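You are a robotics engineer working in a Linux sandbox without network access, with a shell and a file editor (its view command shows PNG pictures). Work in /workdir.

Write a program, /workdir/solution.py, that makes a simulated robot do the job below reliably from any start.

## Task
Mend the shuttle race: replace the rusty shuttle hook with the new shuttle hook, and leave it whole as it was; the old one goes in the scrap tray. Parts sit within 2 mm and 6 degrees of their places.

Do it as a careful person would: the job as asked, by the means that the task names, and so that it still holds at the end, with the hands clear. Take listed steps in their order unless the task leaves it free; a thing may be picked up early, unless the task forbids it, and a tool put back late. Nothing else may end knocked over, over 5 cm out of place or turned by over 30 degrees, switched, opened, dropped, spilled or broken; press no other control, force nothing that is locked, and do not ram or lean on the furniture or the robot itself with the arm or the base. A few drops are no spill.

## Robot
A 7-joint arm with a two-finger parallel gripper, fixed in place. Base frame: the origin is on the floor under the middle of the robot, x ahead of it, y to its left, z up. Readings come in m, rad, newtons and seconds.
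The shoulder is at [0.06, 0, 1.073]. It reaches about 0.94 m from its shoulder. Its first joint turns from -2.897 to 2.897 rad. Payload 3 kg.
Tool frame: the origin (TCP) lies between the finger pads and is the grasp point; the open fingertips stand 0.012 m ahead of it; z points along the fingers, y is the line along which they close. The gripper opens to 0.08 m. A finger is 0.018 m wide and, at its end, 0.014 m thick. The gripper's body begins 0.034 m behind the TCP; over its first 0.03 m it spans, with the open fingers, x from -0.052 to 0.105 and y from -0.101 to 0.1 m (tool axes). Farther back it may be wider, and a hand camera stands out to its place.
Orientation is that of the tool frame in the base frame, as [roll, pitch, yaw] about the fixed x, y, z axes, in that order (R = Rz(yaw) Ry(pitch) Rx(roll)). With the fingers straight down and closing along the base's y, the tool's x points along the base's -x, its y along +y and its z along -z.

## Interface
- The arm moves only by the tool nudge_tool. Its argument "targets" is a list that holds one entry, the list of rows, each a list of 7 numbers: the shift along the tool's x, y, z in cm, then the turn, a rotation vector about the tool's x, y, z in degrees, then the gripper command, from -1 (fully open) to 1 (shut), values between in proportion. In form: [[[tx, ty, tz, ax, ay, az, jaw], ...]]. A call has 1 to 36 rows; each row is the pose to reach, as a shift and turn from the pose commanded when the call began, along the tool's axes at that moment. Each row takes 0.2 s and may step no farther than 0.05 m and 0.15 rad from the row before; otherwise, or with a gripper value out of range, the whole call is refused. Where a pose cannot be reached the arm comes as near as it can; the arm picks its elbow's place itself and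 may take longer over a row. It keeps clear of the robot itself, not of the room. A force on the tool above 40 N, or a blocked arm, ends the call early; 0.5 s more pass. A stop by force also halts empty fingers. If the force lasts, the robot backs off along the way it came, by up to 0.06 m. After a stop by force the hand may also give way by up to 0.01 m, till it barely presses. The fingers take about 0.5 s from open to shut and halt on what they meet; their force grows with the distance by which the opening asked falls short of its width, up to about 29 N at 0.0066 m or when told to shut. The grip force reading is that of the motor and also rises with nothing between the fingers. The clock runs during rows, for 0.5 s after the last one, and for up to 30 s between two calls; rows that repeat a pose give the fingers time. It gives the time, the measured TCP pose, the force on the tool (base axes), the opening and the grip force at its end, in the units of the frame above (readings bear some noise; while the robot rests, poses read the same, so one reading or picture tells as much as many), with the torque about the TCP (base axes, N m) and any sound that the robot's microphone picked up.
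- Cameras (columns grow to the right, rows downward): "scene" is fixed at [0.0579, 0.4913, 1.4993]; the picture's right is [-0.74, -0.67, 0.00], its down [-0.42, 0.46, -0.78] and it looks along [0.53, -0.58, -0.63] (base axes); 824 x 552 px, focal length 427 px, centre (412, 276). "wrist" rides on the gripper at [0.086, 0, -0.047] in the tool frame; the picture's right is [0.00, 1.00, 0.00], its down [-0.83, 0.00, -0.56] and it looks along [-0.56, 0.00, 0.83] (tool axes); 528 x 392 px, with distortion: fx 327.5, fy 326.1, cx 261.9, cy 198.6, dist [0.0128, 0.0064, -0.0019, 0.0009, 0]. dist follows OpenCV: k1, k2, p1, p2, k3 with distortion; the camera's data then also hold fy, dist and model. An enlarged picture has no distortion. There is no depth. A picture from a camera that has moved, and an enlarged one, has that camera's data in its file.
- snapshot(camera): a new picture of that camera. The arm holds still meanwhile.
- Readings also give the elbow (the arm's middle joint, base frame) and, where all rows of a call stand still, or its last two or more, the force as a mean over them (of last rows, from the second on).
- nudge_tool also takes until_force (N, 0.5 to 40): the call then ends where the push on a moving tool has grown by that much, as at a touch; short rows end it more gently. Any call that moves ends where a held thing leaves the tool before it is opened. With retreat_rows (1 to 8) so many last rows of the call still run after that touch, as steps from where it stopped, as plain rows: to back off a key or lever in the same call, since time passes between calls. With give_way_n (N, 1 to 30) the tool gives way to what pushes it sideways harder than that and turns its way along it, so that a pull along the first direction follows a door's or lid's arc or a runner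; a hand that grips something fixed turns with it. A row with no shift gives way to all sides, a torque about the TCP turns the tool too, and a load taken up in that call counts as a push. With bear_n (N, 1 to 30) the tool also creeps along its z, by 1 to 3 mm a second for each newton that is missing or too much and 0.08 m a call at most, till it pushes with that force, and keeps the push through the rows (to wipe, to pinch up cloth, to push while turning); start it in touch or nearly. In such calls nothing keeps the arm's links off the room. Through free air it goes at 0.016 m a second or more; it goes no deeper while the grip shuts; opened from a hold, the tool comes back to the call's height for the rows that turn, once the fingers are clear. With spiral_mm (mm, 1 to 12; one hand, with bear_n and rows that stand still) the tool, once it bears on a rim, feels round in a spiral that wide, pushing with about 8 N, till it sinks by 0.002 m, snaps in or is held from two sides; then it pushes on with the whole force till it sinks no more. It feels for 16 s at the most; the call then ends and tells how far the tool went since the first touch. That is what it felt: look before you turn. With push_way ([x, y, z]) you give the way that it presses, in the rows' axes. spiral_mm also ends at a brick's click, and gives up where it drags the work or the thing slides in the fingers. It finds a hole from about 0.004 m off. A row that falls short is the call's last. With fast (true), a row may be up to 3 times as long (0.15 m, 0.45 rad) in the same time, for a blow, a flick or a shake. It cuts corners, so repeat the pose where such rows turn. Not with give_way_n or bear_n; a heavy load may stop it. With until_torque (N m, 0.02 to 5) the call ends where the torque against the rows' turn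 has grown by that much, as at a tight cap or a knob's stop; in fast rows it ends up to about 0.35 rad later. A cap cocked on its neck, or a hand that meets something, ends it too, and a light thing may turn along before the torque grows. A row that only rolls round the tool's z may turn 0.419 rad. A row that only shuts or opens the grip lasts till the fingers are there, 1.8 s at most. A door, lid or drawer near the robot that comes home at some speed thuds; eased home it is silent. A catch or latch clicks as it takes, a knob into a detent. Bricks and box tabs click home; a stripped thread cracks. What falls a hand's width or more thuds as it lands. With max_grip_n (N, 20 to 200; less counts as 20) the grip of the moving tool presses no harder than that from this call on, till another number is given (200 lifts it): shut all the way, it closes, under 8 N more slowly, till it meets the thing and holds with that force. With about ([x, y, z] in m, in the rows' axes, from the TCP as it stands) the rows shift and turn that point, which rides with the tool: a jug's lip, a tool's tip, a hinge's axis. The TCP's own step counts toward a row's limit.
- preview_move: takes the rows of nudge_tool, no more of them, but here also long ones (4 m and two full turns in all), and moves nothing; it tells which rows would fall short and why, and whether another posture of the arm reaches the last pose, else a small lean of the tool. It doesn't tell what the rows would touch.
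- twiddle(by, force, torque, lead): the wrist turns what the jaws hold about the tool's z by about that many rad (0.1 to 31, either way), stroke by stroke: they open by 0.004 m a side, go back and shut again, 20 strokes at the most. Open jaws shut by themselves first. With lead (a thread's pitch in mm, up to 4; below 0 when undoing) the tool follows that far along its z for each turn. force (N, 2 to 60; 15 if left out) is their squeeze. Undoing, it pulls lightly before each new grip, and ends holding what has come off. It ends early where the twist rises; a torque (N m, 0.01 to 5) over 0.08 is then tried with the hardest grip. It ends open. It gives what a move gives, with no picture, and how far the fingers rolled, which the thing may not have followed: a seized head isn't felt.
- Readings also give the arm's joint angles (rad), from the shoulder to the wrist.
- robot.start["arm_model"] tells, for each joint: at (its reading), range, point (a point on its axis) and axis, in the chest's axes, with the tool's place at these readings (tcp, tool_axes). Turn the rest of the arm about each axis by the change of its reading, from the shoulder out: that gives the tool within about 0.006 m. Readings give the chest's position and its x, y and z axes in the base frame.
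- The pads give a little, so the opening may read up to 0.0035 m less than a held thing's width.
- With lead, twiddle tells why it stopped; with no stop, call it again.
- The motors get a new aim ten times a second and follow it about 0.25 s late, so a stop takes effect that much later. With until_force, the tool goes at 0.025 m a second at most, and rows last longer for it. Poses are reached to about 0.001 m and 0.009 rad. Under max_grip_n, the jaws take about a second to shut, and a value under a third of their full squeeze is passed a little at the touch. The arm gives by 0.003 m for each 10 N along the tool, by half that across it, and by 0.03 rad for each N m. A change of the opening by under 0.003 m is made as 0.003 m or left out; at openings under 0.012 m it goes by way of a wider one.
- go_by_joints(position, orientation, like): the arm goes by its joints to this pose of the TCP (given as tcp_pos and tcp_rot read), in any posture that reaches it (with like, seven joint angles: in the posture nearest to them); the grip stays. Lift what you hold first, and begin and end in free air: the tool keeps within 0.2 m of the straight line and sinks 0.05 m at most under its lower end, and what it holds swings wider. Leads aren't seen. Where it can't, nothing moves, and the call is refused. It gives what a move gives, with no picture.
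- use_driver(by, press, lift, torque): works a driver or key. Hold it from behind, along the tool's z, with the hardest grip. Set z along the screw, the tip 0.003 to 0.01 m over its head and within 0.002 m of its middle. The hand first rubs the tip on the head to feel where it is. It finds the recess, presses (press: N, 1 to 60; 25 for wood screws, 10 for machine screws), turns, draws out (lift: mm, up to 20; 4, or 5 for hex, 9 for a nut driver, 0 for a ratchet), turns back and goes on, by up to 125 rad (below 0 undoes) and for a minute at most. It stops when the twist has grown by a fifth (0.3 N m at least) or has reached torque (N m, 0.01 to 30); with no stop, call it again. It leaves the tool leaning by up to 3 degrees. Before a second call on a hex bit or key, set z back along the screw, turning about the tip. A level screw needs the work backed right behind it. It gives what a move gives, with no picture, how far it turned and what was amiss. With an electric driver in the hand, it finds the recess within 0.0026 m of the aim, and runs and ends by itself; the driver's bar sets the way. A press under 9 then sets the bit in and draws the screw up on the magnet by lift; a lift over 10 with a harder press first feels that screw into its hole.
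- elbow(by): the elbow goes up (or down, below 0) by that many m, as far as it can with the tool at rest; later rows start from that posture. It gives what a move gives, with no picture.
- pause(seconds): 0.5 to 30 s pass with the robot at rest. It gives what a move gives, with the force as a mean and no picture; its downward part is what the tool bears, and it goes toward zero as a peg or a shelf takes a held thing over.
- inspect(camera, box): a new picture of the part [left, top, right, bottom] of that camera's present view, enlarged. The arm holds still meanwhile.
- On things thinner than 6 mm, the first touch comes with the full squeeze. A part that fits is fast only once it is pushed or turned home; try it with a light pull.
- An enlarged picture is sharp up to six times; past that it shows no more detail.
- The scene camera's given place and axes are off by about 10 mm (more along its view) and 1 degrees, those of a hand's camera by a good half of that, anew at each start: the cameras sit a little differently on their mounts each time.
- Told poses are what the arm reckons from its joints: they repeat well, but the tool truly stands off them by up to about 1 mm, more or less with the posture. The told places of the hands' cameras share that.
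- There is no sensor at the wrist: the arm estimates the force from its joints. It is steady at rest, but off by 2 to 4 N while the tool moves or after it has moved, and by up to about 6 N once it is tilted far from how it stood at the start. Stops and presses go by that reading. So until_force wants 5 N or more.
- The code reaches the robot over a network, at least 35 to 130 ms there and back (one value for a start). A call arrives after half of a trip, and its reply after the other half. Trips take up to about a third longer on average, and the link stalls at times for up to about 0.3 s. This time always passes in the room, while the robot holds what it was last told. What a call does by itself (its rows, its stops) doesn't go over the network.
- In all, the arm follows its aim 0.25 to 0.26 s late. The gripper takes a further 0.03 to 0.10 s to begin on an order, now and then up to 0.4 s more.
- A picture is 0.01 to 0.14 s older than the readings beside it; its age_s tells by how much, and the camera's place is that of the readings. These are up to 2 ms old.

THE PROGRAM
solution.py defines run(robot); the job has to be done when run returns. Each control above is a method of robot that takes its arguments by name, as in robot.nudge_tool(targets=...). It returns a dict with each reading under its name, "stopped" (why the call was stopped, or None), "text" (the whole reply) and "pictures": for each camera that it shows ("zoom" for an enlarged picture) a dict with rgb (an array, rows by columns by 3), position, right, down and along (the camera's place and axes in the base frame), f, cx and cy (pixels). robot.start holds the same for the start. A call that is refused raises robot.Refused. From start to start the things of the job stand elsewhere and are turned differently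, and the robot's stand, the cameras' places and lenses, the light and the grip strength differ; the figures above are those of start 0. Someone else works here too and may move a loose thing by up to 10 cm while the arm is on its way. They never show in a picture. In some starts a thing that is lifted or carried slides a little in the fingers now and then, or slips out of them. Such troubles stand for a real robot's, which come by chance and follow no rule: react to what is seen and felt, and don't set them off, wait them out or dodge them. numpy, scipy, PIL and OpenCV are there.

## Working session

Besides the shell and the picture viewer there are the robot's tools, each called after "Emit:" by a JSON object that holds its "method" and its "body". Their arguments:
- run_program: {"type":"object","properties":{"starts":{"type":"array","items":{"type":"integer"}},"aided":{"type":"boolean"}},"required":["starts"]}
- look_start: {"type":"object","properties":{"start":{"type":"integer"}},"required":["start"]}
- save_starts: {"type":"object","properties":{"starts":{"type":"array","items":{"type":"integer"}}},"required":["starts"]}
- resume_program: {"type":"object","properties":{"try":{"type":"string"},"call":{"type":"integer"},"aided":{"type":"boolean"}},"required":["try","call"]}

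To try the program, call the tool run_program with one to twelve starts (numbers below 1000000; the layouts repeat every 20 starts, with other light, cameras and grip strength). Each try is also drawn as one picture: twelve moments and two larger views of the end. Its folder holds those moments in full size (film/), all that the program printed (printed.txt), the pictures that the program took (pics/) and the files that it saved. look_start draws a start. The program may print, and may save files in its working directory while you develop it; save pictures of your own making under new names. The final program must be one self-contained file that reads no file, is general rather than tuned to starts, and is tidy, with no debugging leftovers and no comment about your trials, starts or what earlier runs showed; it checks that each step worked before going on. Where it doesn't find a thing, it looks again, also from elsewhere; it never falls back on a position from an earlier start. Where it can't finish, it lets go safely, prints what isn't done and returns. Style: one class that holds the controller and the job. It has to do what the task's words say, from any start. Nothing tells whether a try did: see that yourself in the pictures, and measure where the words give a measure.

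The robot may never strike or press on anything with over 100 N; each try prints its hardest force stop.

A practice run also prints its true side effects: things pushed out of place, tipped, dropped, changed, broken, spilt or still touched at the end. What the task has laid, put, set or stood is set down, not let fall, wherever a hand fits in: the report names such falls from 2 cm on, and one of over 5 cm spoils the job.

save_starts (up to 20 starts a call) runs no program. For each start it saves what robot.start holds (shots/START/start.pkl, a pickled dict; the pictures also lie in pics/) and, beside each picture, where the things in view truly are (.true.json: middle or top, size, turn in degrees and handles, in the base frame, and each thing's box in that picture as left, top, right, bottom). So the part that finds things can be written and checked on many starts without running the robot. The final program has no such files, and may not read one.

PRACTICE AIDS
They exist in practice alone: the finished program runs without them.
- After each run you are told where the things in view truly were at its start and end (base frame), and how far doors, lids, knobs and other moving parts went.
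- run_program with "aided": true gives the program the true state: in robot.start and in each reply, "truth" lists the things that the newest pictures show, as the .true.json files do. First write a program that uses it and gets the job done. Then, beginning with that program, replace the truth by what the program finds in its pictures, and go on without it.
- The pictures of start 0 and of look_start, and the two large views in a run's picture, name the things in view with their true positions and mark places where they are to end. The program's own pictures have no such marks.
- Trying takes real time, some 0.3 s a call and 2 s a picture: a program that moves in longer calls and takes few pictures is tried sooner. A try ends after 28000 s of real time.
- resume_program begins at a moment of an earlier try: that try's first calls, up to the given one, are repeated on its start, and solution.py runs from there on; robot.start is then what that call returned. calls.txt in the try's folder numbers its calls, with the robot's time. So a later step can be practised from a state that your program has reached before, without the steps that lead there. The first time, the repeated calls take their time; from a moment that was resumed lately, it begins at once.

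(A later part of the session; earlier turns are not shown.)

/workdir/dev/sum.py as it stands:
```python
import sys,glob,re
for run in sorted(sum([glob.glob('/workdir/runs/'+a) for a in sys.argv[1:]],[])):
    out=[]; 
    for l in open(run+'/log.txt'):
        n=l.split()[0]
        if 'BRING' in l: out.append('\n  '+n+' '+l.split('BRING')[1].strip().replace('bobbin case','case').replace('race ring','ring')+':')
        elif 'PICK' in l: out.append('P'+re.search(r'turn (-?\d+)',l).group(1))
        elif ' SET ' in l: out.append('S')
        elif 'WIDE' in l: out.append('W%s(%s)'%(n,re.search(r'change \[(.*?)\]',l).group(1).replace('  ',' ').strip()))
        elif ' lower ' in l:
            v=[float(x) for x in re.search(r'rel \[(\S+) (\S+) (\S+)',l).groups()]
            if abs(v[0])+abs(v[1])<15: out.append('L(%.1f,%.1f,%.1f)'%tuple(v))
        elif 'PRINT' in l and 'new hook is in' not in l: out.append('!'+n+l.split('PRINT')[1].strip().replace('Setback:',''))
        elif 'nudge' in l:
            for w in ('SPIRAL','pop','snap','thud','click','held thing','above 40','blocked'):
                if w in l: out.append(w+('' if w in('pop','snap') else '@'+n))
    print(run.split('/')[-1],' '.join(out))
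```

```bash
cd /workdir; python3 dev/sum.py '045*209' '045*81' '045*202' '045*204' '045*200' | cut -c1-330; for r in 034_start42 034_start48 039_start81 045_start81 045_start202 045_start204 045_start209; do echo == $r; n=$(grep -n "slipped" runs/$r/log.txt | head -1 | cut -d: -f1); head -$n runs/$r/log.txt | grep nudge | tail -4 | sed 's/  */ /g' | cut -c1-130; tail -n +$n runs/$r/log.txt | grep -m1 -E "spot [0-9]+ (race ring|bobbin|bobbin case|rusty hook|new hook) 240" | sed 's/.*TRUE/TRUE/'; done
```

```text
045_start200 
  23 case mat: P-12 pop S 
  42 bobbin mat: P-18 S 
  61 ring mat: P-30 pop S 
  80 rusty hook tray: P-0 S 
  99 new hook race: P-52 !103 the fingers met something over the new hook. P-31 S P20 L(0.1,-0.9,4.3) L(-0.0,-0.6,0.2) 
  161 ring race: P-30 L(0.0,-0.4,1.0) snap 
  185 bobbin race: P-18 L(0.7,0.4,-0.3) 
  209 case race: P-12 L(-0.1,0.3,0.5) snap
045_start202 
  23 case mat: P-12 pop S 
  42 bobbin mat: P-18 S 
  61 ring mat: P-30 pop S 
  80 rusty hook tray: P-0 held thing@89 !89 the rusty hook slipped out of the fingers. !97 the rusty hook is not where it was. P180 W117(-0.18 -0.09 0.01) S 
  125 new hook race: P-52 S P-40 L(1.1,-1.2,4.0) W165(-1.92 -0.06 0.46) S P-40 L(-0.0,-0.4,0.2) 
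  196 ring race: P30 L(0.4,0.0,1.5) snap 
  221 bobbin race: P-18 L(-0.1,0.1,0.3) 
  244 case race: P-12 W256(1.14 0.02 7.64) L(-0.3,-0.2,-0.5) snap
045_start204 
  23 case mat: P-12 pop S 
  42 bobbin mat: P-18 S 
  60 ring mat: P-30 pop W72(0.31 0.02 6.91) S 
  79 rusty hook tray: P-0 held thing@89 !89 the rusty hook slipped out of the fingers. P-130 W108(-0.24 -0.02 0.05) S 
  116 new hook race: P20 L(0.4,-0.8,-0.3) 
  136 ring race: P30 L(0.5,0.2,1.1) snap 
  159 bobbin race: P-18 L(-0.1,-0.1,-0.1) 
  177 case race: P-12 L(0.2,0.1,1.0) snap
045_start209 
  23 case mat: P-12 pop W35(0.27 -0.16 3.24) S 
  42 bobbin mat: P-18 S 
  62 ring mat: P30 pop held thing@75 !75 the race ring slipped out of the fingers. 
  84 rusty hook tray: P-0 S 
  104 new hook race: P0 W117(-0.01 0.16 -0.1) L(-0.2,-1.0,5.2) L(0.3,-0.9,4.6) L(0.7,-1.3,5.2) L(0.2,-0.5,5.3) L(-0.0,-0.7,5.5) L(-0.4,-1.1,5.8) !164 the new hook does not go into the race. !188 no bare spot was found for the new hook. S S P-20 L(0.4,-0.4,-0.1) 
  248 ring race: !250 the race ring is not where it was. P-50 L(-0.0,-0.3,0.9) snap 
  286 bobbin race: P-18 L(0.0,0.4,-0.4) 
  305 case race: P-12 L(0.2,0.2,11.1) SPIRAL@321 snap
045_start81 
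  27 case mat: P-12 pop held thing@38 !38 the bobbin case slipped out of the fingers. P12 S 
  66 bobbin mat: P18 S 
  85 ring mat: P30 pop S 
  104 rusty hook tray: P-0 W115(-0.04 -0.12 -0.27) S 
  123 new hook race: P0 L(0.4,-0.5,0.0) 
  145 ring race: P-30 L(0.4,0.2,1.3) snap 
  168 bobbin race: P-18 L(-0.4,0.2,-0.0) 
  191 case race: !195 the bobbin case is not where it was. P12 L(-0.4,0.2,1.0) snap
== 034_start42
141 173.8 nudge 4 [ 0.23 -0.23 15.77 0.09 0.29 0.08 -0.85] feel -> [130. 782.4 791.1] F [1.0, -0.5, 2.2] w 73.8 
142 175.6 nudge 2 [0. 0. 0. 0. 0. 0. 1.] -> [130. 782.4 791.1] F [1.0, -0.4, 2.2] w 56.8 
144 177.5 nudge 6 [ 0.02 -0.01 -8.5 0. 0. 0. 1. ] -> [130.6 782.2 800. ] F [1.8, 0.9, -0.1] w 56.7 
145 179.4 nudge 9 [ 0.11 -0.08 -53.37 0. 0. 0. 1. ] -> [130.4 782.1 843.3] F [0.5, -0.2, -0.1] w 0.0 stopped in row 8: the held th
TRUE [130.0 782.0 777.0 y68.0 t0]
== 034_start48
128 194.9 nudge 4 [ 0.37 -0.19 15.81 0.19 -0.02 0.01 -0.85] feel -> [411.9 341.6 790.9] F [-1.0, -0.2, 0.4] w 73.7 
129 196.7 nudge 2 [0. 0. 0. 0. 0. 0. 1.] -> [412.4 342.3 790.1] F [-1.0, 0.0, 0.6] w 57.0 
131 198.7 nudge 6 [ 0. 0.04 -8.5 0. 0. 0. 1. ] -> [412. 342.3 799.2] F [0.3, -0.5, 0.6] w 56.6 
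132 200.4 nudge 9 [ 0.11 0.19 -52.84 0. 0. 0. 1. ] -> [412.5 342.4 833.7] F [-0.9, 0.8, 1.7] w 0.0 stopped in row 6: the held thin
TRUE [411.0 343.0 777.0 y45.0 t0]
== 039_start81
130 158.9 nudge 6 [-0.06 0.02 -8.5 0. 0. 0. 1. ] -> [184.1 581.7 798.9] F [-1.2, 0.0, -0.7] w 56.8 
131 161.5 nudge 10 [ -0.49 0.09 -54.13 0. 0. 0. 1. ] -> [183.9 582.2 852.7] F [-1.9, -1.4, -2.7] w 56.8 
132 162.3 nudge 1 [-0. 0. -0.34 0. 0. 0. 1. ] -> [183.9 582.4 853.1] F [-1.9, -0.9, -3.0] w 56.8 
133 165.3 nudge 11 [ -92.05 -198.06 0.38 0.03 -0.05 -0.13 1. ] -> [ 95.4 782.3 853.4] F [-1.2, -0.9, -2.2] w 0.0 stopped in row 11
TRUE [103.0 758.0 796.0 y57.0 t28]
== 045_start81
 35 46.7 nudge 6 [-0.01 0. -8.5 0. 0. 0. 1. ] -> [ 93.6 781.4 842.6] F [-2.6, -0.2, -1.7] w 23.8 pop
 36 47.9 nudge 3 [ -0.03 0.02 -14.46 0. 0. 0. 1. ] -> [ 93.5 781.2 856.8] F [-1.1, -1.0, -3.0] w 23.8 
 37 48.8 nudge 1 [-0. 0. -0.26 0. 0. 0. 1. ] feel -> [ 93.5 781.2 856.6] F [-1.1, -1.1, -2.9] w 23.8 
 38 50.7 nudge 6 [ 88.12 -49.65 -1.16 0.05 0.07 -0.24 1. ] -> [191.2 757.9 857.9] F [-2.8, -1.6, -1.7] w 0.0 stopped in row 6: the
TRUE [160.8 766.0 777.0 y61.0 t19]
== 045_start202
 85 96.6 nudge 5 [ 0.05 -0.15 16.73 -0.09 -0.21 -0. 0.55] feel -> [ 24.6 701.3 832.6] F [0.0, -0.3, 3.4] w 18.4 
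 86 98.5 nudge 2 [0. 0. 0. 0. 0. 0. 1.] -> [ 24.5 701.2 832.4] F [0.2, -0.2, 3.5] w 3.7 
 88 100.2 nudge 6 [-0.03 0.07 -8.5 0. 0. 0. 1. ] -> [ 24.6 701.1 840.7] F [0.0, -0.3, 0.5] w 3.4 
 89 101.4 nudge 3 [ -0.03 0.15 -17.44 0. 0. 0. 1. ] -> [ 24.5 701.1 858.4] F [1.3, -1.3, 0.4] w 0.0 stopped in row 3: the held thi
TRUE [32.1 702.7 813.0 y99.0 t19]
== 045_start204
 85 110.1 nudge 2 [0. 0. 0. 0. 0. 0. 1.] -> [165.8 788.8 830.7] F [-0.2, 1.1, -0.5] w 4.1 
 87 112.1 nudge 6 [-0.02 0.03 -8.5 0. 0. 0. 1. ] -> [165.9 788.7 839.2] F [-0.6, 0.6, -1.6] w 3.7 
 88 113.4 nudge 3 [ -0.03 0.06 -17.15 0. 0. 0. 1. ] -> [165.9 788.3 856.8] F [0.0, 1.0, -1.3] w 3.7 
 89 114.8 nudge 9 [-110.99 124.45 0.99 0.07 -0.02 -0. 1. ] -> [138.2 712.9 856.7] F [-0.4, 0.8, -0.5] w 0.0 stopped in row 5: the 
TRUE [162.8 742.8 801.0 y116.0 t6]
== 045_start209
 72 93.8 nudge 6 [-0.02 0.06 -8.5 0. 0. 0. 1. ] -> [178.8 781.2 833.2] F [-0.3, -0.5, -1.5] w 56.6 pop
 73 95.1 nudge 4 [ -0.04 0.13 -19.66 0. 0. 0. 1. ] -> [178.5 781.1 852.5] F [0.0, -0.3, -0.9] w 56.6 
 74 95.9 nudge 1 [-0. 0. -0.38 0. 0. -0. 1. ] -> [178.5 781. 853.4] F [0.0, -0.1, -0.6] w 56.6 
 75 98.1 nudge 11 [-134.95 173.43 2.1 0.02 -0.02 0.01 1. ] -> [217.1 623.6 852.5] F [1.5, -1.0, -0.2] w 0.0 stopped in row 9: the 
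TRUE [209.0 656.0 777.0 y114.0 t0]
```

```bash
cd /workdir; ls; wc -l src/*.py; cat dev/mk.sh; cat src/g_job.py
```

```text
dev
pics
runs
shots
solution.py
src
start0
   68 src/a_head.py
   73 src/b_shapes.py
  168 src/c_vision.py
   33 src/d_map.py
  267 src/e_arm.py
  319 src/f_find.py
  242 src/g_job.py
 1170 total
#!/bin/bash
cd /workdir; cat src/*.py > solution.py; for f in "$@"; do cat dev/$f.py >> solution.py; done; python3 -c "import runpy; runpy.run_path('solution.py')" && wc -l solution.py

    # The job

    def approach(self, name, place):
        """Stand over a part as it will be gripped and measure it; gives the grasp."""
        self.travel(self.over(self.plan_grasp(name, place)))
        for _ in range(2):
            self.measure(name)
            grasp = self.plan_grasp(name, place)
            change = self.stance(self.over(grasp)) - self.stance(self.tool)
            if self.place_of(name) == place or max(norm(change[:3]), norm(change[3:])) < 12:
                break
            self.travel(self.over(grasp))
        return grasp

    def pick(self, name, grasp):
        part = PARTS[name]
        self.fingers(part.gape)
        if not self.move(level(0, 0, 16) @ grasp, 15) or not self.move(grasp, 4, feel=True):
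            if self.tool[2, 3] > grasp[2, 3] + 2.5:
                raise RuntimeError(f'the fingers met something over the {name}')
        self.fingers(0, max_grip_n=20)
        if abs(self.opening - part.width) > 2.5:
            self.fingers(part.gape)
            raise RuntimeError(f'the fingers missed the {name}')
        view = self.look(self.at[name] @ level(0, 0, 8), 32)
        self.held, self.grip, self.snapped = name, inv(self.tool) @ self.at[name], False
        self.grip[1, 3] = 0
        self.measure_hold(view, lifted=False)
        if not self.pull_free():
            self.let_go()
            raise RuntimeError(f'the {name} does not come off')
        if name in self.seated:
            self.seated.remove(name)
        if not self.rise(max(self.table + CARRY_HEIGHT + self.depth(self.tool) - self.tool[2, 3], 2), 6):
            raise RuntimeError(f'the {name} did not lift off')

    def pull_free(self):
        """Lift the held part a little, and put it back if the block comes with it. Tells whether it is free."""
        unloaded = self.force[2]
        for _ in range(3):
            self.rise(8.5, 1.5, max_grip_n=200)
            if unloaded - self.force[2] < 9:
                return True
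            self.rise(-8.5, 3)
        return False

    def hover(self, pose):
        """Carry the held part over a pose; gives a view of both."""
        self.travel(self.at_height(pose, self.table + CARRY_HEIGHT) @ inv(self.grip))
        middle = (pose[:3, 3] + (self.tool @ self.grip)[:3, 3] + [0, 0, 10]) / 2
        view = self.look(level(*middle), 25 + 0.6 * (self.table + CARRY_HEIGHT - pose[2, 3]))
        with suppress(RuntimeError):
            self.measure_hold(view)
        return view

    def let_go(self):
        name, self.held = self.held, None
        self.at[name] = self.tool @ self.grip
        self.fingers(PARTS[name].gape)
        self.move(self.over(self.tool), 10)

    def set_down(self, pose, slack=3.0):
        """Lower the held part to a pose on a flat support and let go, unless it stops more than slack short of it."""
        name, goal = self.held, pose @ inv(self.grip)
        if self.move(level(0, 0, 35) @ goal, 15) and self.move(level(0, 0, 4) @ goal, 5, feel=True):
            self.lower(self.tool[2, 3] - goal[2, 3] + 0.5)
        if self.tool[2, 3] > goal[2, 3] + slack:
            return False
        self.let_go()
        self.at[name] = self.upright(self.at[name], pose[2, 3] - self.table)
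        return True

    def park(self):
        """Set the held part down on the mat, at a spot that is seen to be bare."""
        name, free, slack = self.held, self.free.copy(), 3.0
        for _ in range(8):
            pose = self.plan_parking(name, free.copy())
            view = self.hover(pose)
            area = np.vstack([PARTS[name].outline * [share, share, 0, 1, 1, 1] for share in (0.4, 0.8, 1.1)])
            area = area[self.unhidden(view, pose, area, self.screens())]
            pixels = self.pixels(view, self.to_camera(view, pose), area)
            if not len(area) or self.is_green(self.sample(view, pixels[None])).mean() > 0.95:
                if self.set_down(pose, slack):
                    return
                slack += 10
            cell = np.rint((inv(self.mat) @ pose)[:2, 3] / 2).astype(int) + len(free) // 2
            cv2.circle(free, cell.tolist(), 10, 0, -1)
        raise RuntimeError(f'no bare spot was found for the {name}')

    def scrap(self):
        """Set the held part down in the middle of the scrap tray."""
        name = self.held
        for _ in range(3):
            middle, yaw = self.at['tray'][:2, 3], yaw_of(self.tool @ self.grip)
            points = self.obstacles(name)
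            poses = {turn: level(*middle, self.table + TRAY_FLOOR, yaw + turn) for turn in range(-180, 180, 10)}
            pose = poses[max(poses, key=lambda turn: self.fitness(poses[turn] @ inv(self.grip), name, points)
                             - abs(turn) / 40)]
            self.hover(pose)
            self.at['tray'], match = self.spot(self.look(), 'tray', self.at['tray'], 25, 15)
            if match < 0.4:
                raise RuntimeError('the scrap tray is not where it was')
            if norm(self.at['tray'][:2, 3] - middle) < 6 and self.set_down(pose, 6):
                return
        raise RuntimeError(f'the {name} does not go into the scrap tray')

    def line_up(self, pose):
        """Bring the held part to a pose as exactly as the arm allows."""
        self.move(pose @ inv(self.grip), 5, feel=True)
        for _ in range(3):
            self.measure_hold(self.look(pose @ level(0, 0, 8), 32))
            error = (pose - self.tool @ self.grip)[:3, 3] * [1, 1, 0]
            if norm(error) < 0.45:
                return
            self.nudge([level(*0.7 * error @ self.tool[:3, :3])])

    def off_seat(self):
        """How far the held part is from its seat, in the block's axes."""
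        return (inv(self.seat(self.held)) @ self.tool @ self.grip)[:3, 3]

    def insert(self):
        """Set the held part into the race; after a miss it is measured anew and aimed a little to one side."""
        name, part = self.held, PARTS[self.held]
        for x, y in ((0, 0), (0, 0), (0.4, -0.4), (-0.4, 0.4), (0.4, 0.4), (-0.4, -0.4)):
            self.measure_block(self.hover(self.seat(name)))
            if not self.fits_race(name, self.grip):
                return self.park()
            mouth = self.at['block'] @ level(0, HOOK_AIM if name == 'new hook' else 0, part.rim + 3)
            if name == 'bobbin case':
                mouth[:2, 3] = self.at['bobbin'][:2, 3]
            self.line_up(mouth @ level(x, y, 0))
            self.lower(self.off_seat()[2] + 1)
            if self.off_seat()[2] > 2.5 and part.press:
                self.nudge([np.eye(4)] * 2, bear_n=9, spiral_mm=3)
            if self.off_seat()[2] < 2.5:
                return self.settle()
            if not self.pull_free():
                self.let_go()
                raise RuntimeError(f'the {name} has jammed')
        raise RuntimeError(f'the {name} does not go into the race')

    def settle(self):
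        """Let go of a part that has gone in; the case first draws the bobbin to the middle."""
        name = self.held
        if name == 'bobbin case' and norm(self.off_seat()[:2]) > 0.8 and not self.snapped:
            self.rise(2.5, 1.5)
            self.line_up(level(0, 0, 3.5) @ self.seat(name))
            self.lower(4.5)
        self.let_go()
        self.at[name] = self.seat(name)
        self.seated.append(name)

    def press_home(self, name):
        """Push a snap fit home with both fingertips. Tells whether the part now holds as it should."""
        if not PARTS[name].press:
            return True
        opening, top = PARTS[name].press
        for _ in range(2):
            if not self.snapped:
                self.fingers(opening)
                self.move(level(*self.at[name][:3, 3] + [0, 0, top + 17], yaw_of(self.tool)) @ FINGERS_DOWN, 10)
                self.lower(5)
                self.nudge([np.eye(4)] * 8, bear_n=30, give_way_n=3)
                self.rise(30, 6)
        return self.snapped

    def recover(self, name):
        """After a setback: get clear, set down what is held, and look over the whole mat again."""
        if self.held:
            self.park()
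        self.move(self.over(self.tool), 10)
        self.fingers(80)
        views = []
        for thing in ('block', 'tray'):
            self.find_loose(views, thing)
        if name not in self.seated:
            self.find_loose(views, name)

    def bring(self, name, place):
        """Bring a part to its place, and see that it lies there."""
        trouble, self.failed_turns = None, []
        for _ in range(10):
            try:
                if trouble:
                    self.recover(name)
                    trouble = None
                grasp = self.approach(name, place)
                if self.place_of(name) == place and (place != 'race' or self.press_home(name)):
                    return
                self.pick(name, grasp)
                if place == 'tray':
                    self.scrap()
                elif place == 'race' and self.fits_race(name, self.grip):
                    self.insert()
                else:
                    self.park()
            except RuntimeError as setback:
                trouble = setback
                self.failed_turns.append(self.turn)
                print(f'Setback: {setback}.')
        raise RuntimeError(trouble or f'the {name} does not come to rest in its place')

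    def withdraw(self):
        """Set down whatever is still held and take the hand away."""
        if self.held:
            try:
                self.park()
            except RuntimeError:
                if self.held:
                    self.lower(min(self.tool[2, 3] - self.table, 140), 4)
                    self.let_go()
        if self.mat is not None:
            self.move(self.at_height(self.tool, max(self.tool[2, 3], self.table + 100)), 10)
            self.travel(self.overlook(self.mat[:2, 3], -135))

    def prepare(self):
        for _ in range(3):
            try:
                return self.survey()
            except RuntimeError as setback:
                print(f'Setback: {setback}.')
        raise RuntimeError('the bench was not made out')

    def mend(self):
        left = list(STEPS)
        try:
            self.prepare()
            while left:
                self.bring(*left[0])
                left.pop(0)
            print('The new hook is in, the race is whole again and the rusty hook lies in the scrap tray.')
        except (RuntimeError, self.robot.Refused) as trouble:
            print(f'Stopped: {trouble}. Not done:', ', '.join(f'{name} to the {place}' for name, place in left))
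        try:
            self.withdraw()
        except (RuntimeError, self.robot.Refused) as trouble:
            print(f'The hand could not withdraw: {trouble}.')


def run(robot):
    ShuttleRace(robot).mend()
```

```bash
cd /workdir; cat src/a_head.py src/b_shapes.py
```

```text
"""Mend the shuttle race: strip it, scrap the rusty hook, fit the new one and rebuild it.

Lengths are in mm and angles in degrees. A pose is a 4 x 4 matrix. A part's own frame has
its origin on the part's axis, at its underside. An outline is an array of edge points,
each row a position and the direction of the edge there.
"""
from contextlib import suppress
from itertools import cycle, product
from types import SimpleNamespace

import cv2
import numpy as np
from numpy.linalg import inv, norm
from scipy.spatial.transform import Rotation


def moved(start, change):
    """A pose shifted by change[:3] and turned about its origin by the vector change[3:]."""
    result = start.copy()
    result[:3, 3] += change[:3]
    result[:3, :3] = cv2.Rodrigues(np.radians(np.array(change[3:], float)))[0] @ start[:3, :3]
    return result


def level(x, y, z, yaw=0.0):
    return moved(np.eye(4), [x, y, z, 0, 0, yaw])


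def yaw_of(pose):
    return np.degrees(np.arctan2(pose[1, 0], pose[0, 0]))


def tilt_of(pose):
    return np.degrees(np.arccos(min(1.0, abs(pose[2, 2]))))


def wrap(angle):
    return (angle + 180) % 360 - 180


def carried(pose, points):
    return points[..., :3] @ pose[:3, :3].T + pose[:3, 3]


def polar(radius, angle, z):
    return radius * np.cos(np.radians(angle)), radius * np.sin(np.radians(angle)), z


def arc(radius, z, first=0, last=360, at=(0, 0), pitch=1.5):
    count = max(8, int(radius * np.radians(last - first) / pitch))
    t = np.radians(first + (last - first) * (np.arange(count) + 0.5) / count)
    return np.column_stack([at[0] + radius * np.cos(t), at[1] + radius * np.sin(t), z + 0 * t,
                            -np.sin(t), np.cos(t), 0 * t])


def line(a, b, pitch=1.0):
    span = np.subtract(b, a, dtype=float)
    count = max(2, int(norm(span) / pitch))
    t = (np.arange(count)[:, None] + 0.5) / count
    return np.hstack([a + t * span, np.tile(span / norm(span), (count, 1))])


def mirrored(*pieces):
    """Outline pieces together with their mirror images across x = 0."""
    half = np.vstack(pieces)
    return np.vstack([half, half * [-1, 1, 1, -1, 1, 1]])


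PLATE = mirrored(line((54.7, -40, 23.5), (54.7, 40, 23.5), 4), line((28, 41.7, 23.5), (52, 41.7, 23.5), 4),
                 line((0, -41.7, 23.5), (52, -41.7, 23.5), 4))
BLOCK = np.vstack([PLATE, mirrored(
    line((44.3, -7, 26.6), (44.3, 7, 26.6)), line((33, 7.85, 26.6), (43, 7.85, 26.6)),
    line((33, -7.85, 26.6), (43, -7.85, 26.6)), arc(3.9, 28.3, at=(37, 0), pitch=1), arc(0.9, 55.3, at=(7, 33.4)))])
POSTS = mirrored(line((7, 33.4, 24), (7, 33.4, 57), 3))
CUP = arc(21.7, 41)
RING = np.vstack([arc(28, 10, pitch=3), arc(28.8, 9, pitch=3), arc(17.35, 10)])
BOBBIN = np.vstack([arc(10.2, 12, pitch=1), arc(2.9, 12, pitch=0.7)])
CASE = np.vstack([arc(11.2, 15.1, 112, 428), arc(12.25, 14, 112, 428), mirrored(
    line((3.95, 11.5, 14.7), (2.85, 35, 14.7)), line((0, 37.2, 14.7), (1.5, 37.2, 14.7)),
    line((9, -2, 15.9), (9, 2, 15.9)), line((0, 2.6, 15.9), (8, 2.6, 15.9)), line((0, -2.6, 15.9), (8, -2.6, 15.9)))])
HOOK = np.vstack([arc(20.8, 5, -10, 183), arc(16.55, 5, -10, 171, pitch=3), arc(12.35, 2.8, 142, 348, pitch=1),
                  line(polar(16.55, -12, 5), polar(20.8, -12, 5), 0.5),
                  line(polar(16.55, 172, 5), polar(20.9, 193, 5), 0.7),
                  line(polar(12.35, -6.4, 2.8), polar(16.5, -11.6, 2.8), 0.7),
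                  line(polar(12.35, 134, 2.8), polar(16.5, 139, 2.8), 0.7), arc(1.1, 15)])
TRAY = mirrored(line((42.5, -30, 19), (42.5, 30, 19), 3), line((0, 37.5, 19), (35, 37.5, 19), 3),
                line((0, -37.5, 19), (35, -37.5, 19), 3), line((39.5, -30, 19), (39.5, 30, 19), 3),
                line((0, 34.5, 19), (35, 34.5, 19), 3), line((0, -34.5, 19), (35, -34.5, 19), 3))

MOUNT = np.eye(4)
MOUNT[:3, :3] = Rotation.from_euler('xyz', [-34.2, 0, 90], degrees=True).as_matrix()
MOUNT[:3, 3] = 85.6, -0.2, -47.3
PAD = np.vstack([line((9.4, -4.4, 0), (9.4, 7.6, 0), 0.5), line((2, -6, 0), (7, -6, 0)),
                 line((2, 9.35, 0), (12, 9.35, 0))])
PAD_FACE = np.array([[0, 0, 1, 9], [1, 0, 0, 0], [0, 1, 0, 0], [0, 0, 0, 1.0]])


FINGERS_DOWN = np.diag([1.0, -1, -1, 1])
SHOULDER = np.array([60, 0, 1073.0])
HAND_BOXES = np.array([[[-22, -101, -60], [22, 101, -34]], [[-32, -102, -110], [32, 102, -55]],
                       [[-52, -17, -110], [-22, 17, -37]], [[22, -16, -100], [105, 16, -34]],
                       [[-60, -60, -260], [60, 60, -110]]], float)
MAST = np.array([-160, 172.0])
# The way over the robot's camera mast: bearing, reach and height from the shoulder, lean of the hand, joint angles.
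OVER_MAST = ((175, 520, 150, 0, (1.85, -0.4, 1.0, 1.9, 0.35, 1.4, 0.3)),
             (160, 340, 740, 80, (2.8, -0.5, 0, 1.2, 0, 1, 0)),
             (80, 340, 740, 80, (1.4, -0.5, 0, 1.2, 0, 1, 0)),
             (80, 520, 60, 0, (1.4, 0, 0, 2, 0, 1.1, 0)))
BENCH_HEIGHT = 780.0
CARRY_HEIGHT = 62.0
TRAY_FLOOR = 4.0
PLATE_TOP = 24.0
TIPPED = 4.0
HOOK_AIM = -0.7  # The hook has more play toward the driver than toward the wall of the race.
VIEWPOINTS = ((-95, 0), (-135, -30), (-135, 30), (-45, 0), (-185, 0), (-10, -60), (-160, 70), (-10, 60), (-160, -70))

# seat: height in the race; rim: height at which the part lands when it misses the seat;
# grip: height of the TCP on the part; width and gape: finger opening on it and before taking it;
# turns: hand headings, from the part's -y, that meet a flat and miss the horn; foot: its lower edge;
# press: for a snap fit, the finger opening and the height on the part at which it is pushed home.
PARTS = {
    'bobbin case': SimpleNamespace(
        outline=CASE, foot=arc(12.25, 0.5), round=False, seat=38, rim=51, grip=19, width=23.8, gape=40,
        press=(8, 15.9), turns=(12, -12, 36, -36, 168, -168, 144, -144)),
    'bobbin': SimpleNamespace(
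        outline=BOBBIN, foot=arc(10.2, 0.5), round=True, seat=38, rim=51, grip=19, width=19.2, gape=36,
        press=None, turns=range(-162, 180, 36)),
    'race ring': SimpleNamespace(
        outline=RING, foot=arc(28.8, 0.3, pitch=3), round=True, seat=34, rim=41, grip=13.5, width=56.8, gape=74,
        press=(38, 10), turns=range(-170, 180, 20)),
    'new hook': SimpleNamespace(
        outline=HOOK, foot=np.vstack([arc(12.35, 0.3, 150, 340), arc(20.8, 0.3, -10, 183)]), round=False, seat=36,
        rim=41, grip=19, width=3.6, gape=18, press=None, turns=range(-180, 180, 10)),
}
PARTS['rusty hook'] = PARTS['new hook']
THINGS = dict(PARTS, block=SimpleNamespace(outline=BLOCK, round=False),
              tray=SimpleNamespace(outline=TRAY, round=False))
STEPS = [('bobbin case', 'mat'), ('bobbin', 'mat'), ('race ring', 'mat'), ('rusty hook', 'tray'),
         ('new hook', 'race'), ('race ring', 'race'), ('bobbin', 'race'), ('bobbin case', 'race')]
```

```bash
cd /workdir; cat src/c_vision.py src/d_map.py
```

```text
class ShuttleRace:
    """The controller and the job. A step that goes wrong raises RuntimeError and is tried again."""

    def __init__(self, robot):
        self.robot = robot
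        self.lens = inv(MOUNT)
        self.table = BENCH_HEIGHT
        self.at = {}
        self.seated = ['rusty hook', 'race ring', 'bobbin', 'bobbin case']
        self.held, self.grip = None, None
        self.turn, self.failed_turns = 0, []
        self.mat, self.free, self.tall = None, None, np.zeros((0, 3))
        self.jaw, self.snapped, self.bias = -1.0, False, np.zeros(3)
        self.viewpoints = cycle(VIEWPOINTS)
        self.read(robot.start)

    # Pictures

    @staticmethod
    def view_of(picture, opening=80.0):
        camera = np.eye(4)
        axes = np.column_stack([picture['right'], picture['down'], picture['along']])
        camera[:3, :3] = Rotation.from_matrix(axes).as_matrix()
        camera[:3, 3] = 1000 * np.asarray(picture['position'])
        return SimpleNamespace(
            image=cv2.GaussianBlur(picture['rgb'].astype('f4'), (0, 0), 0.9), f=picture['f'],
            centre=np.array([picture['cx'], picture['cy']]) - 0.5, tool=camera @ inv(MOUNT), opening=opening)

    def to_camera(self, view, pose):
        return self.lens @ inv(view.tool) @ pose

    @staticmethod
    def pixels(view, to_camera, points):
        seen = carried(to_camera, points)
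        return view.centre + view.f * seen[..., :2] / np.maximum(seen[..., 2:], 1.0)

    @staticmethod
    def sample(view, pixels):
        return cv2.remap(view.image, pixels.astype('f4'), None, cv2.INTER_LINEAR,
                         borderMode=cv2.BORDER_REPLICATE)

    @staticmethod
    def inside(view, pixels, margin=3):
        return ((pixels > margin) & (pixels < np.array(view.image.shape[1::-1]) - 1 - margin)).all(-1)

    @staticmethod
    def finger_boxes(opening):
        half = opening / 2
        right = np.array([[[-9, half, -10], [9, half + 14, 9]], [[-7, half, 9], [7, half + 13, 12]],
                          [[-11, half, -40], [11, half + 26, -8]]])
        left = right.copy()
        left[:, :, 1] = -right[:, ::-1, 1]
        return np.vstack([right, left])

    def unhidden(self, view, pose, points, screens=()):
        """Which points show in the view, with neither a finger nor a screen (a box in tool axes) before them."""
        eye = inv(self.lens)[:3, 3]
        rays = carried(inv(view.tool) @ pose, points) - eye + 1e-6
        free = self.inside(view, self.pixels(view, self.to_camera(view, pose), points))
        for low, high in [*self.finger_boxes(view.opening), *screens]:
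            a, b = (low - 0.5 - eye) / rays, (high + 0.5 - eye) / rays
            free &= np.minimum(a, b).max(-1) > np.minimum(np.maximum(a, b).min(-1), 1.0)
        return free

    def edges(self, view, to_camera, outline, reach):
        """The picture's edges next to an outline, within reach mm: places, normals and weights."""
        at = self.pixels(view, to_camera, outline)
        along = self.pixels(view, to_camera, outline[:, :3] + 0.1 * outline[:, 3:]) - at
        along /= norm(along, axis=1, keepdims=True) + 1e-9
        normal = along[:, ::-1] * [-1, 1]
        span = max(2.0, reach * view.f / carried(to_camera, outline)[:, 2].mean())
        steps = np.arange(-np.ceil(span) - 1.5, np.ceil(span) + 1.6, 0.5)
        across = at[:, None] + normal[:, None] * steps[:, None]
        profile = sum(self.sample(view, across + k * along[:, None]) for k in (-1.5, 0, 1.5)) / 3
        slope = norm(profile[:, 2:] - profile[:, :-2], axis=-1)
        before, here, after, steps = slope[:, :-2], slope[:, 1:-1], slope[:, 2:], steps[2:-2]
        merit = (here >= before) * (here >= after) * here / (here + 10) * np.exp(-(steps / span) ** 2)
        best = np.arange(len(at)), merit.argmax(1)
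        bend = np.minimum(before[best] - 2 * here[best] + after[best], -1e-6)
        offset = steps[best[1]] + np.clip(0.25 * (before[best] - after[best]) / bend, -0.5, 0.5)
        weight = (merit[best] > 0) * self.inside(view, at) * here[best] ** 2 / (here[best] ** 2 + 16)
        return at + normal * offset[:, None], normal, weight, span

    def align(self, sights, spread, reaches, guess=0.0):
        """Fit changes, of about the given spread, that lay outlines on the edges in their pictures.

        sights(change) lists (view, to_camera, outline). Gives the change and each sight's share of matched edge.
        """
        spread = np.array(spread, float)
        change = guess + np.zeros(len(spread))
        for reach in reaches:
            found = [self.edges(*sight, reach) for sight in sights(change)]
            weight = np.concatenate([edge[2] for edge in found])
            width = np.concatenate([np.full(len(edge[2]), max(0.6, edge[3] / 4)) for edge in found])

            def misfit(trial):
                return np.concatenate([((self.pixels(*sight) - edge[0]) * edge[1]).sum(1)
                                       for sight, edge in zip(sights(trial), found)])

            error = misfit(change)
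            slope = np.column_stack([(misfit(change + 0.01 * unit) - error) / 0.01 for unit in np.eye(len(change))])
            step = 0 * change
            for _ in range(6):
                trust = weight / (1 + ((error + slope @ step) / width) ** 2) / width ** 2 / 4
                step = np.linalg.solve(slope.T * trust @ slope + np.diag(spread ** -2),
                                       -slope.T @ (trust * error) - change / spread ** 2)
            change = change + step
        matched = weight * np.exp(-(misfit(change) / 1.2) ** 2)
        ends = np.cumsum([len(edge[2]) for edge in found])[:-1]
        return change, [part.mean() for part in np.split(matched, ends)]

    def flat(self, view, pose, half, cell):
        """The view laid out on the x-y plane of a pose, and where it really shows that plane."""
        axis = np.arange(-half, half + cell / 2, cell)
        points = np.stack([*np.meshgrid(axis, axis), np.zeros((len(axis), len(axis)))], -1)
        pixels = self.pixels(view, self.to_camera(view, pose), points)
        return self.sample(view, pixels), self.inside(view, pixels), points

    def scan(self, view, outline, about, radius, turns=(np.eye(4),), count=3, cell=0.4):
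        """The poses in the plane of about, within radius of it and turned so, that fit an outline to the view best."""
        height = np.median(outline[:, 2])
        outline = outline[abs(outline[:, 2] - height) < 4]
        plane = about @ level(0, 0, height)
        eye = inv(self.to_camera(view, plane))[:3, 3]
        cell = max(cell, 0.8 * norm(eye) / view.f, radius / 150)
        casts = [turn[:2, :2].T - np.outer(turn[2, :2], eye[:2] / eye[2]) for turn in turns]
        size = int(max(norm(outline[:, :2] @ cast, axis=1).max() for cast in casts) / cell) + 2
        image, shown, points = self.flat(view, plane, radius + size * cell, cell)
        gradient = cv2.Sobel(image, -1, 1, 0) + 1j * cv2.Sobel(image, -1, 0, 1)
        field = shown * (gradient ** 2).sum(-1) / ((abs(gradient) ** 2).sum(-1) + 30 ** 2)
        field = cv2.GaussianBlur(np.dstack([field.real, field.imag]).astype('f4'), (0, 0), 0.7)
        best, which = -1.0, 0
        for index, cast in enumerate(casts):
            column, row = np.rint(outline[:, :2] @ cast / cell).astype(int).T + size
            double = 2 * np.arctan2(*(outline[:, 3:5] @ cast).T[::-1])
            template = np.zeros((2 * size + 1, 2 * size + 1, 2), 'f4')
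            np.add.at(template, (row, column), -np.column_stack([np.cos(double), np.sin(double)]) / len(row))
            score = cv2.matchTemplate(field, template, cv2.TM_CCORR)
            best, which = np.maximum(best, score), np.where(score > best, index, which)
        points = points[size:-size, size:-size]
        poses = []
        for _ in range(count):
            peak = np.unravel_index(best.argmax(), best.shape)
            poses.append(plane @ level(*points[peak]) @ turns[which[peak]] @ level(0, 0, -height))
            best[norm(points - points[peak], axis=-1) < max(2.0, radius / 20)] = -1
        return poses

    def refine(self, view, outline, pose, spread, reaches=(1.5, 0.8, 0.5, 0.3, 0.3), screens=(), axes=np.eye(4)):
        """A pose fitted to one view, and its share of matched edge. The spread counts along axes."""
        shown = self.unhidden(view, pose, outline, screens)
        if shown.mean() < 0.2:
            return pose, 0.0
        start, to_camera = inv(axes) @ pose, self.to_camera(view, axes)
        change, (match,) = self.align(lambda d: [(view, to_camera @ moved(start, d), outline[shown])], spread, reaches)
        return axes @ moved(start, change), match

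    @staticmethod
    def best_fit(fit, starts, steps=((0.9, 0, 0, 0, 0, 0), (0, 0.9, 0, 0, 0, 0)), rounds=1):
        """The best result of fit(start), over the starts and over steps to either side from the best of them."""
        best = max(map(fit, starts), key=lambda result: result[1])
        for _ in range(rounds):
            nearby = [fit(best[0] @ moved(np.eye(4), sign * np.array(step))) for step in steps for sign in (1, -1)]
            best = max([best, *nearby], key=lambda result: result[1])
        return best

    @staticmethod
    def pad_outline(opening):
        return mirrored(PAD + [opening / 2, 0, 0, 0, 0, 0])

    def tall_things(self, views, table):
        """Points of whatever stands more than 30 mm over the table, by stereo between the views."""
        first = views[0]
        rows, columns = np.indices(first.image.shape[:2])
        to_base = inv(self.to_camera(first, np.eye(4)))
        pixels = np.dstack([columns, rows])
        rays = np.dstack([(pixels - first.centre) / first.f, np.ones(rows.shape)]) @ to_base[:3, :3].T
        eye = to_base[:3, 3]
        details = [SimpleNamespace(image=view.image - cv2.GaussianBlur(view.image, (0, 0), 4)) for view in views]
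        heights = np.array([-1e5, -1000, 0, 300, 500, 600, 660, 700, *(table + np.arange(-50, 200, 6.0))])
        costs = []
        for z in heights:
            points = eye + rays * ((z - eye[2]) / np.minimum(rays[..., 2:], -0.05))
            cost = 0
            for view, detail in zip(views[1:], details[1:]):
                there = self.pixels(view, self.to_camera(view, np.eye(4)), points)
                gap = abs(self.sample(detail, there) - details[0].image).mean(-1)
                cost = cost + cv2.blur(np.where(self.inside(view, there), gap, 4).astype('f4'), (7, 7))
            costs.append(cost / (len(views) - 1))
        costs = np.array(costs)
        z, best, low = heights[costs.argmin(0)], costs.min(0), costs[heights < table + 20].min(0)
        sure = (z > table + 30) & (low > 2.2 * best + 1)
        sure &= abs(z - cv2.medianBlur(z.astype('f4'), 5)) < 7
        sure = cv2.morphologyEx(sure.astype('u1'), cv2.MORPH_OPEN, np.ones((3, 3), 'u1')) > 0
        points = (eye + rays * ((z - eye[2]) / np.minimum(rays[..., 2], -0.05))[..., None])[sure]
        cells, counts = np.unique(np.rint(points / 6), axis=0, return_counts=True)
        return 6 * cells[counts >= 4]

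    @staticmethod
    def is_green(colours):
        hue, saturation, value = np.moveaxis(cv2.cvtColor(colours / np.float32(255), cv2.COLOR_RGB2HSV), -1, 0)
        return (hue > 104) & (hue < 184) & (saturation > 0.2) & (value < 0.6)
```

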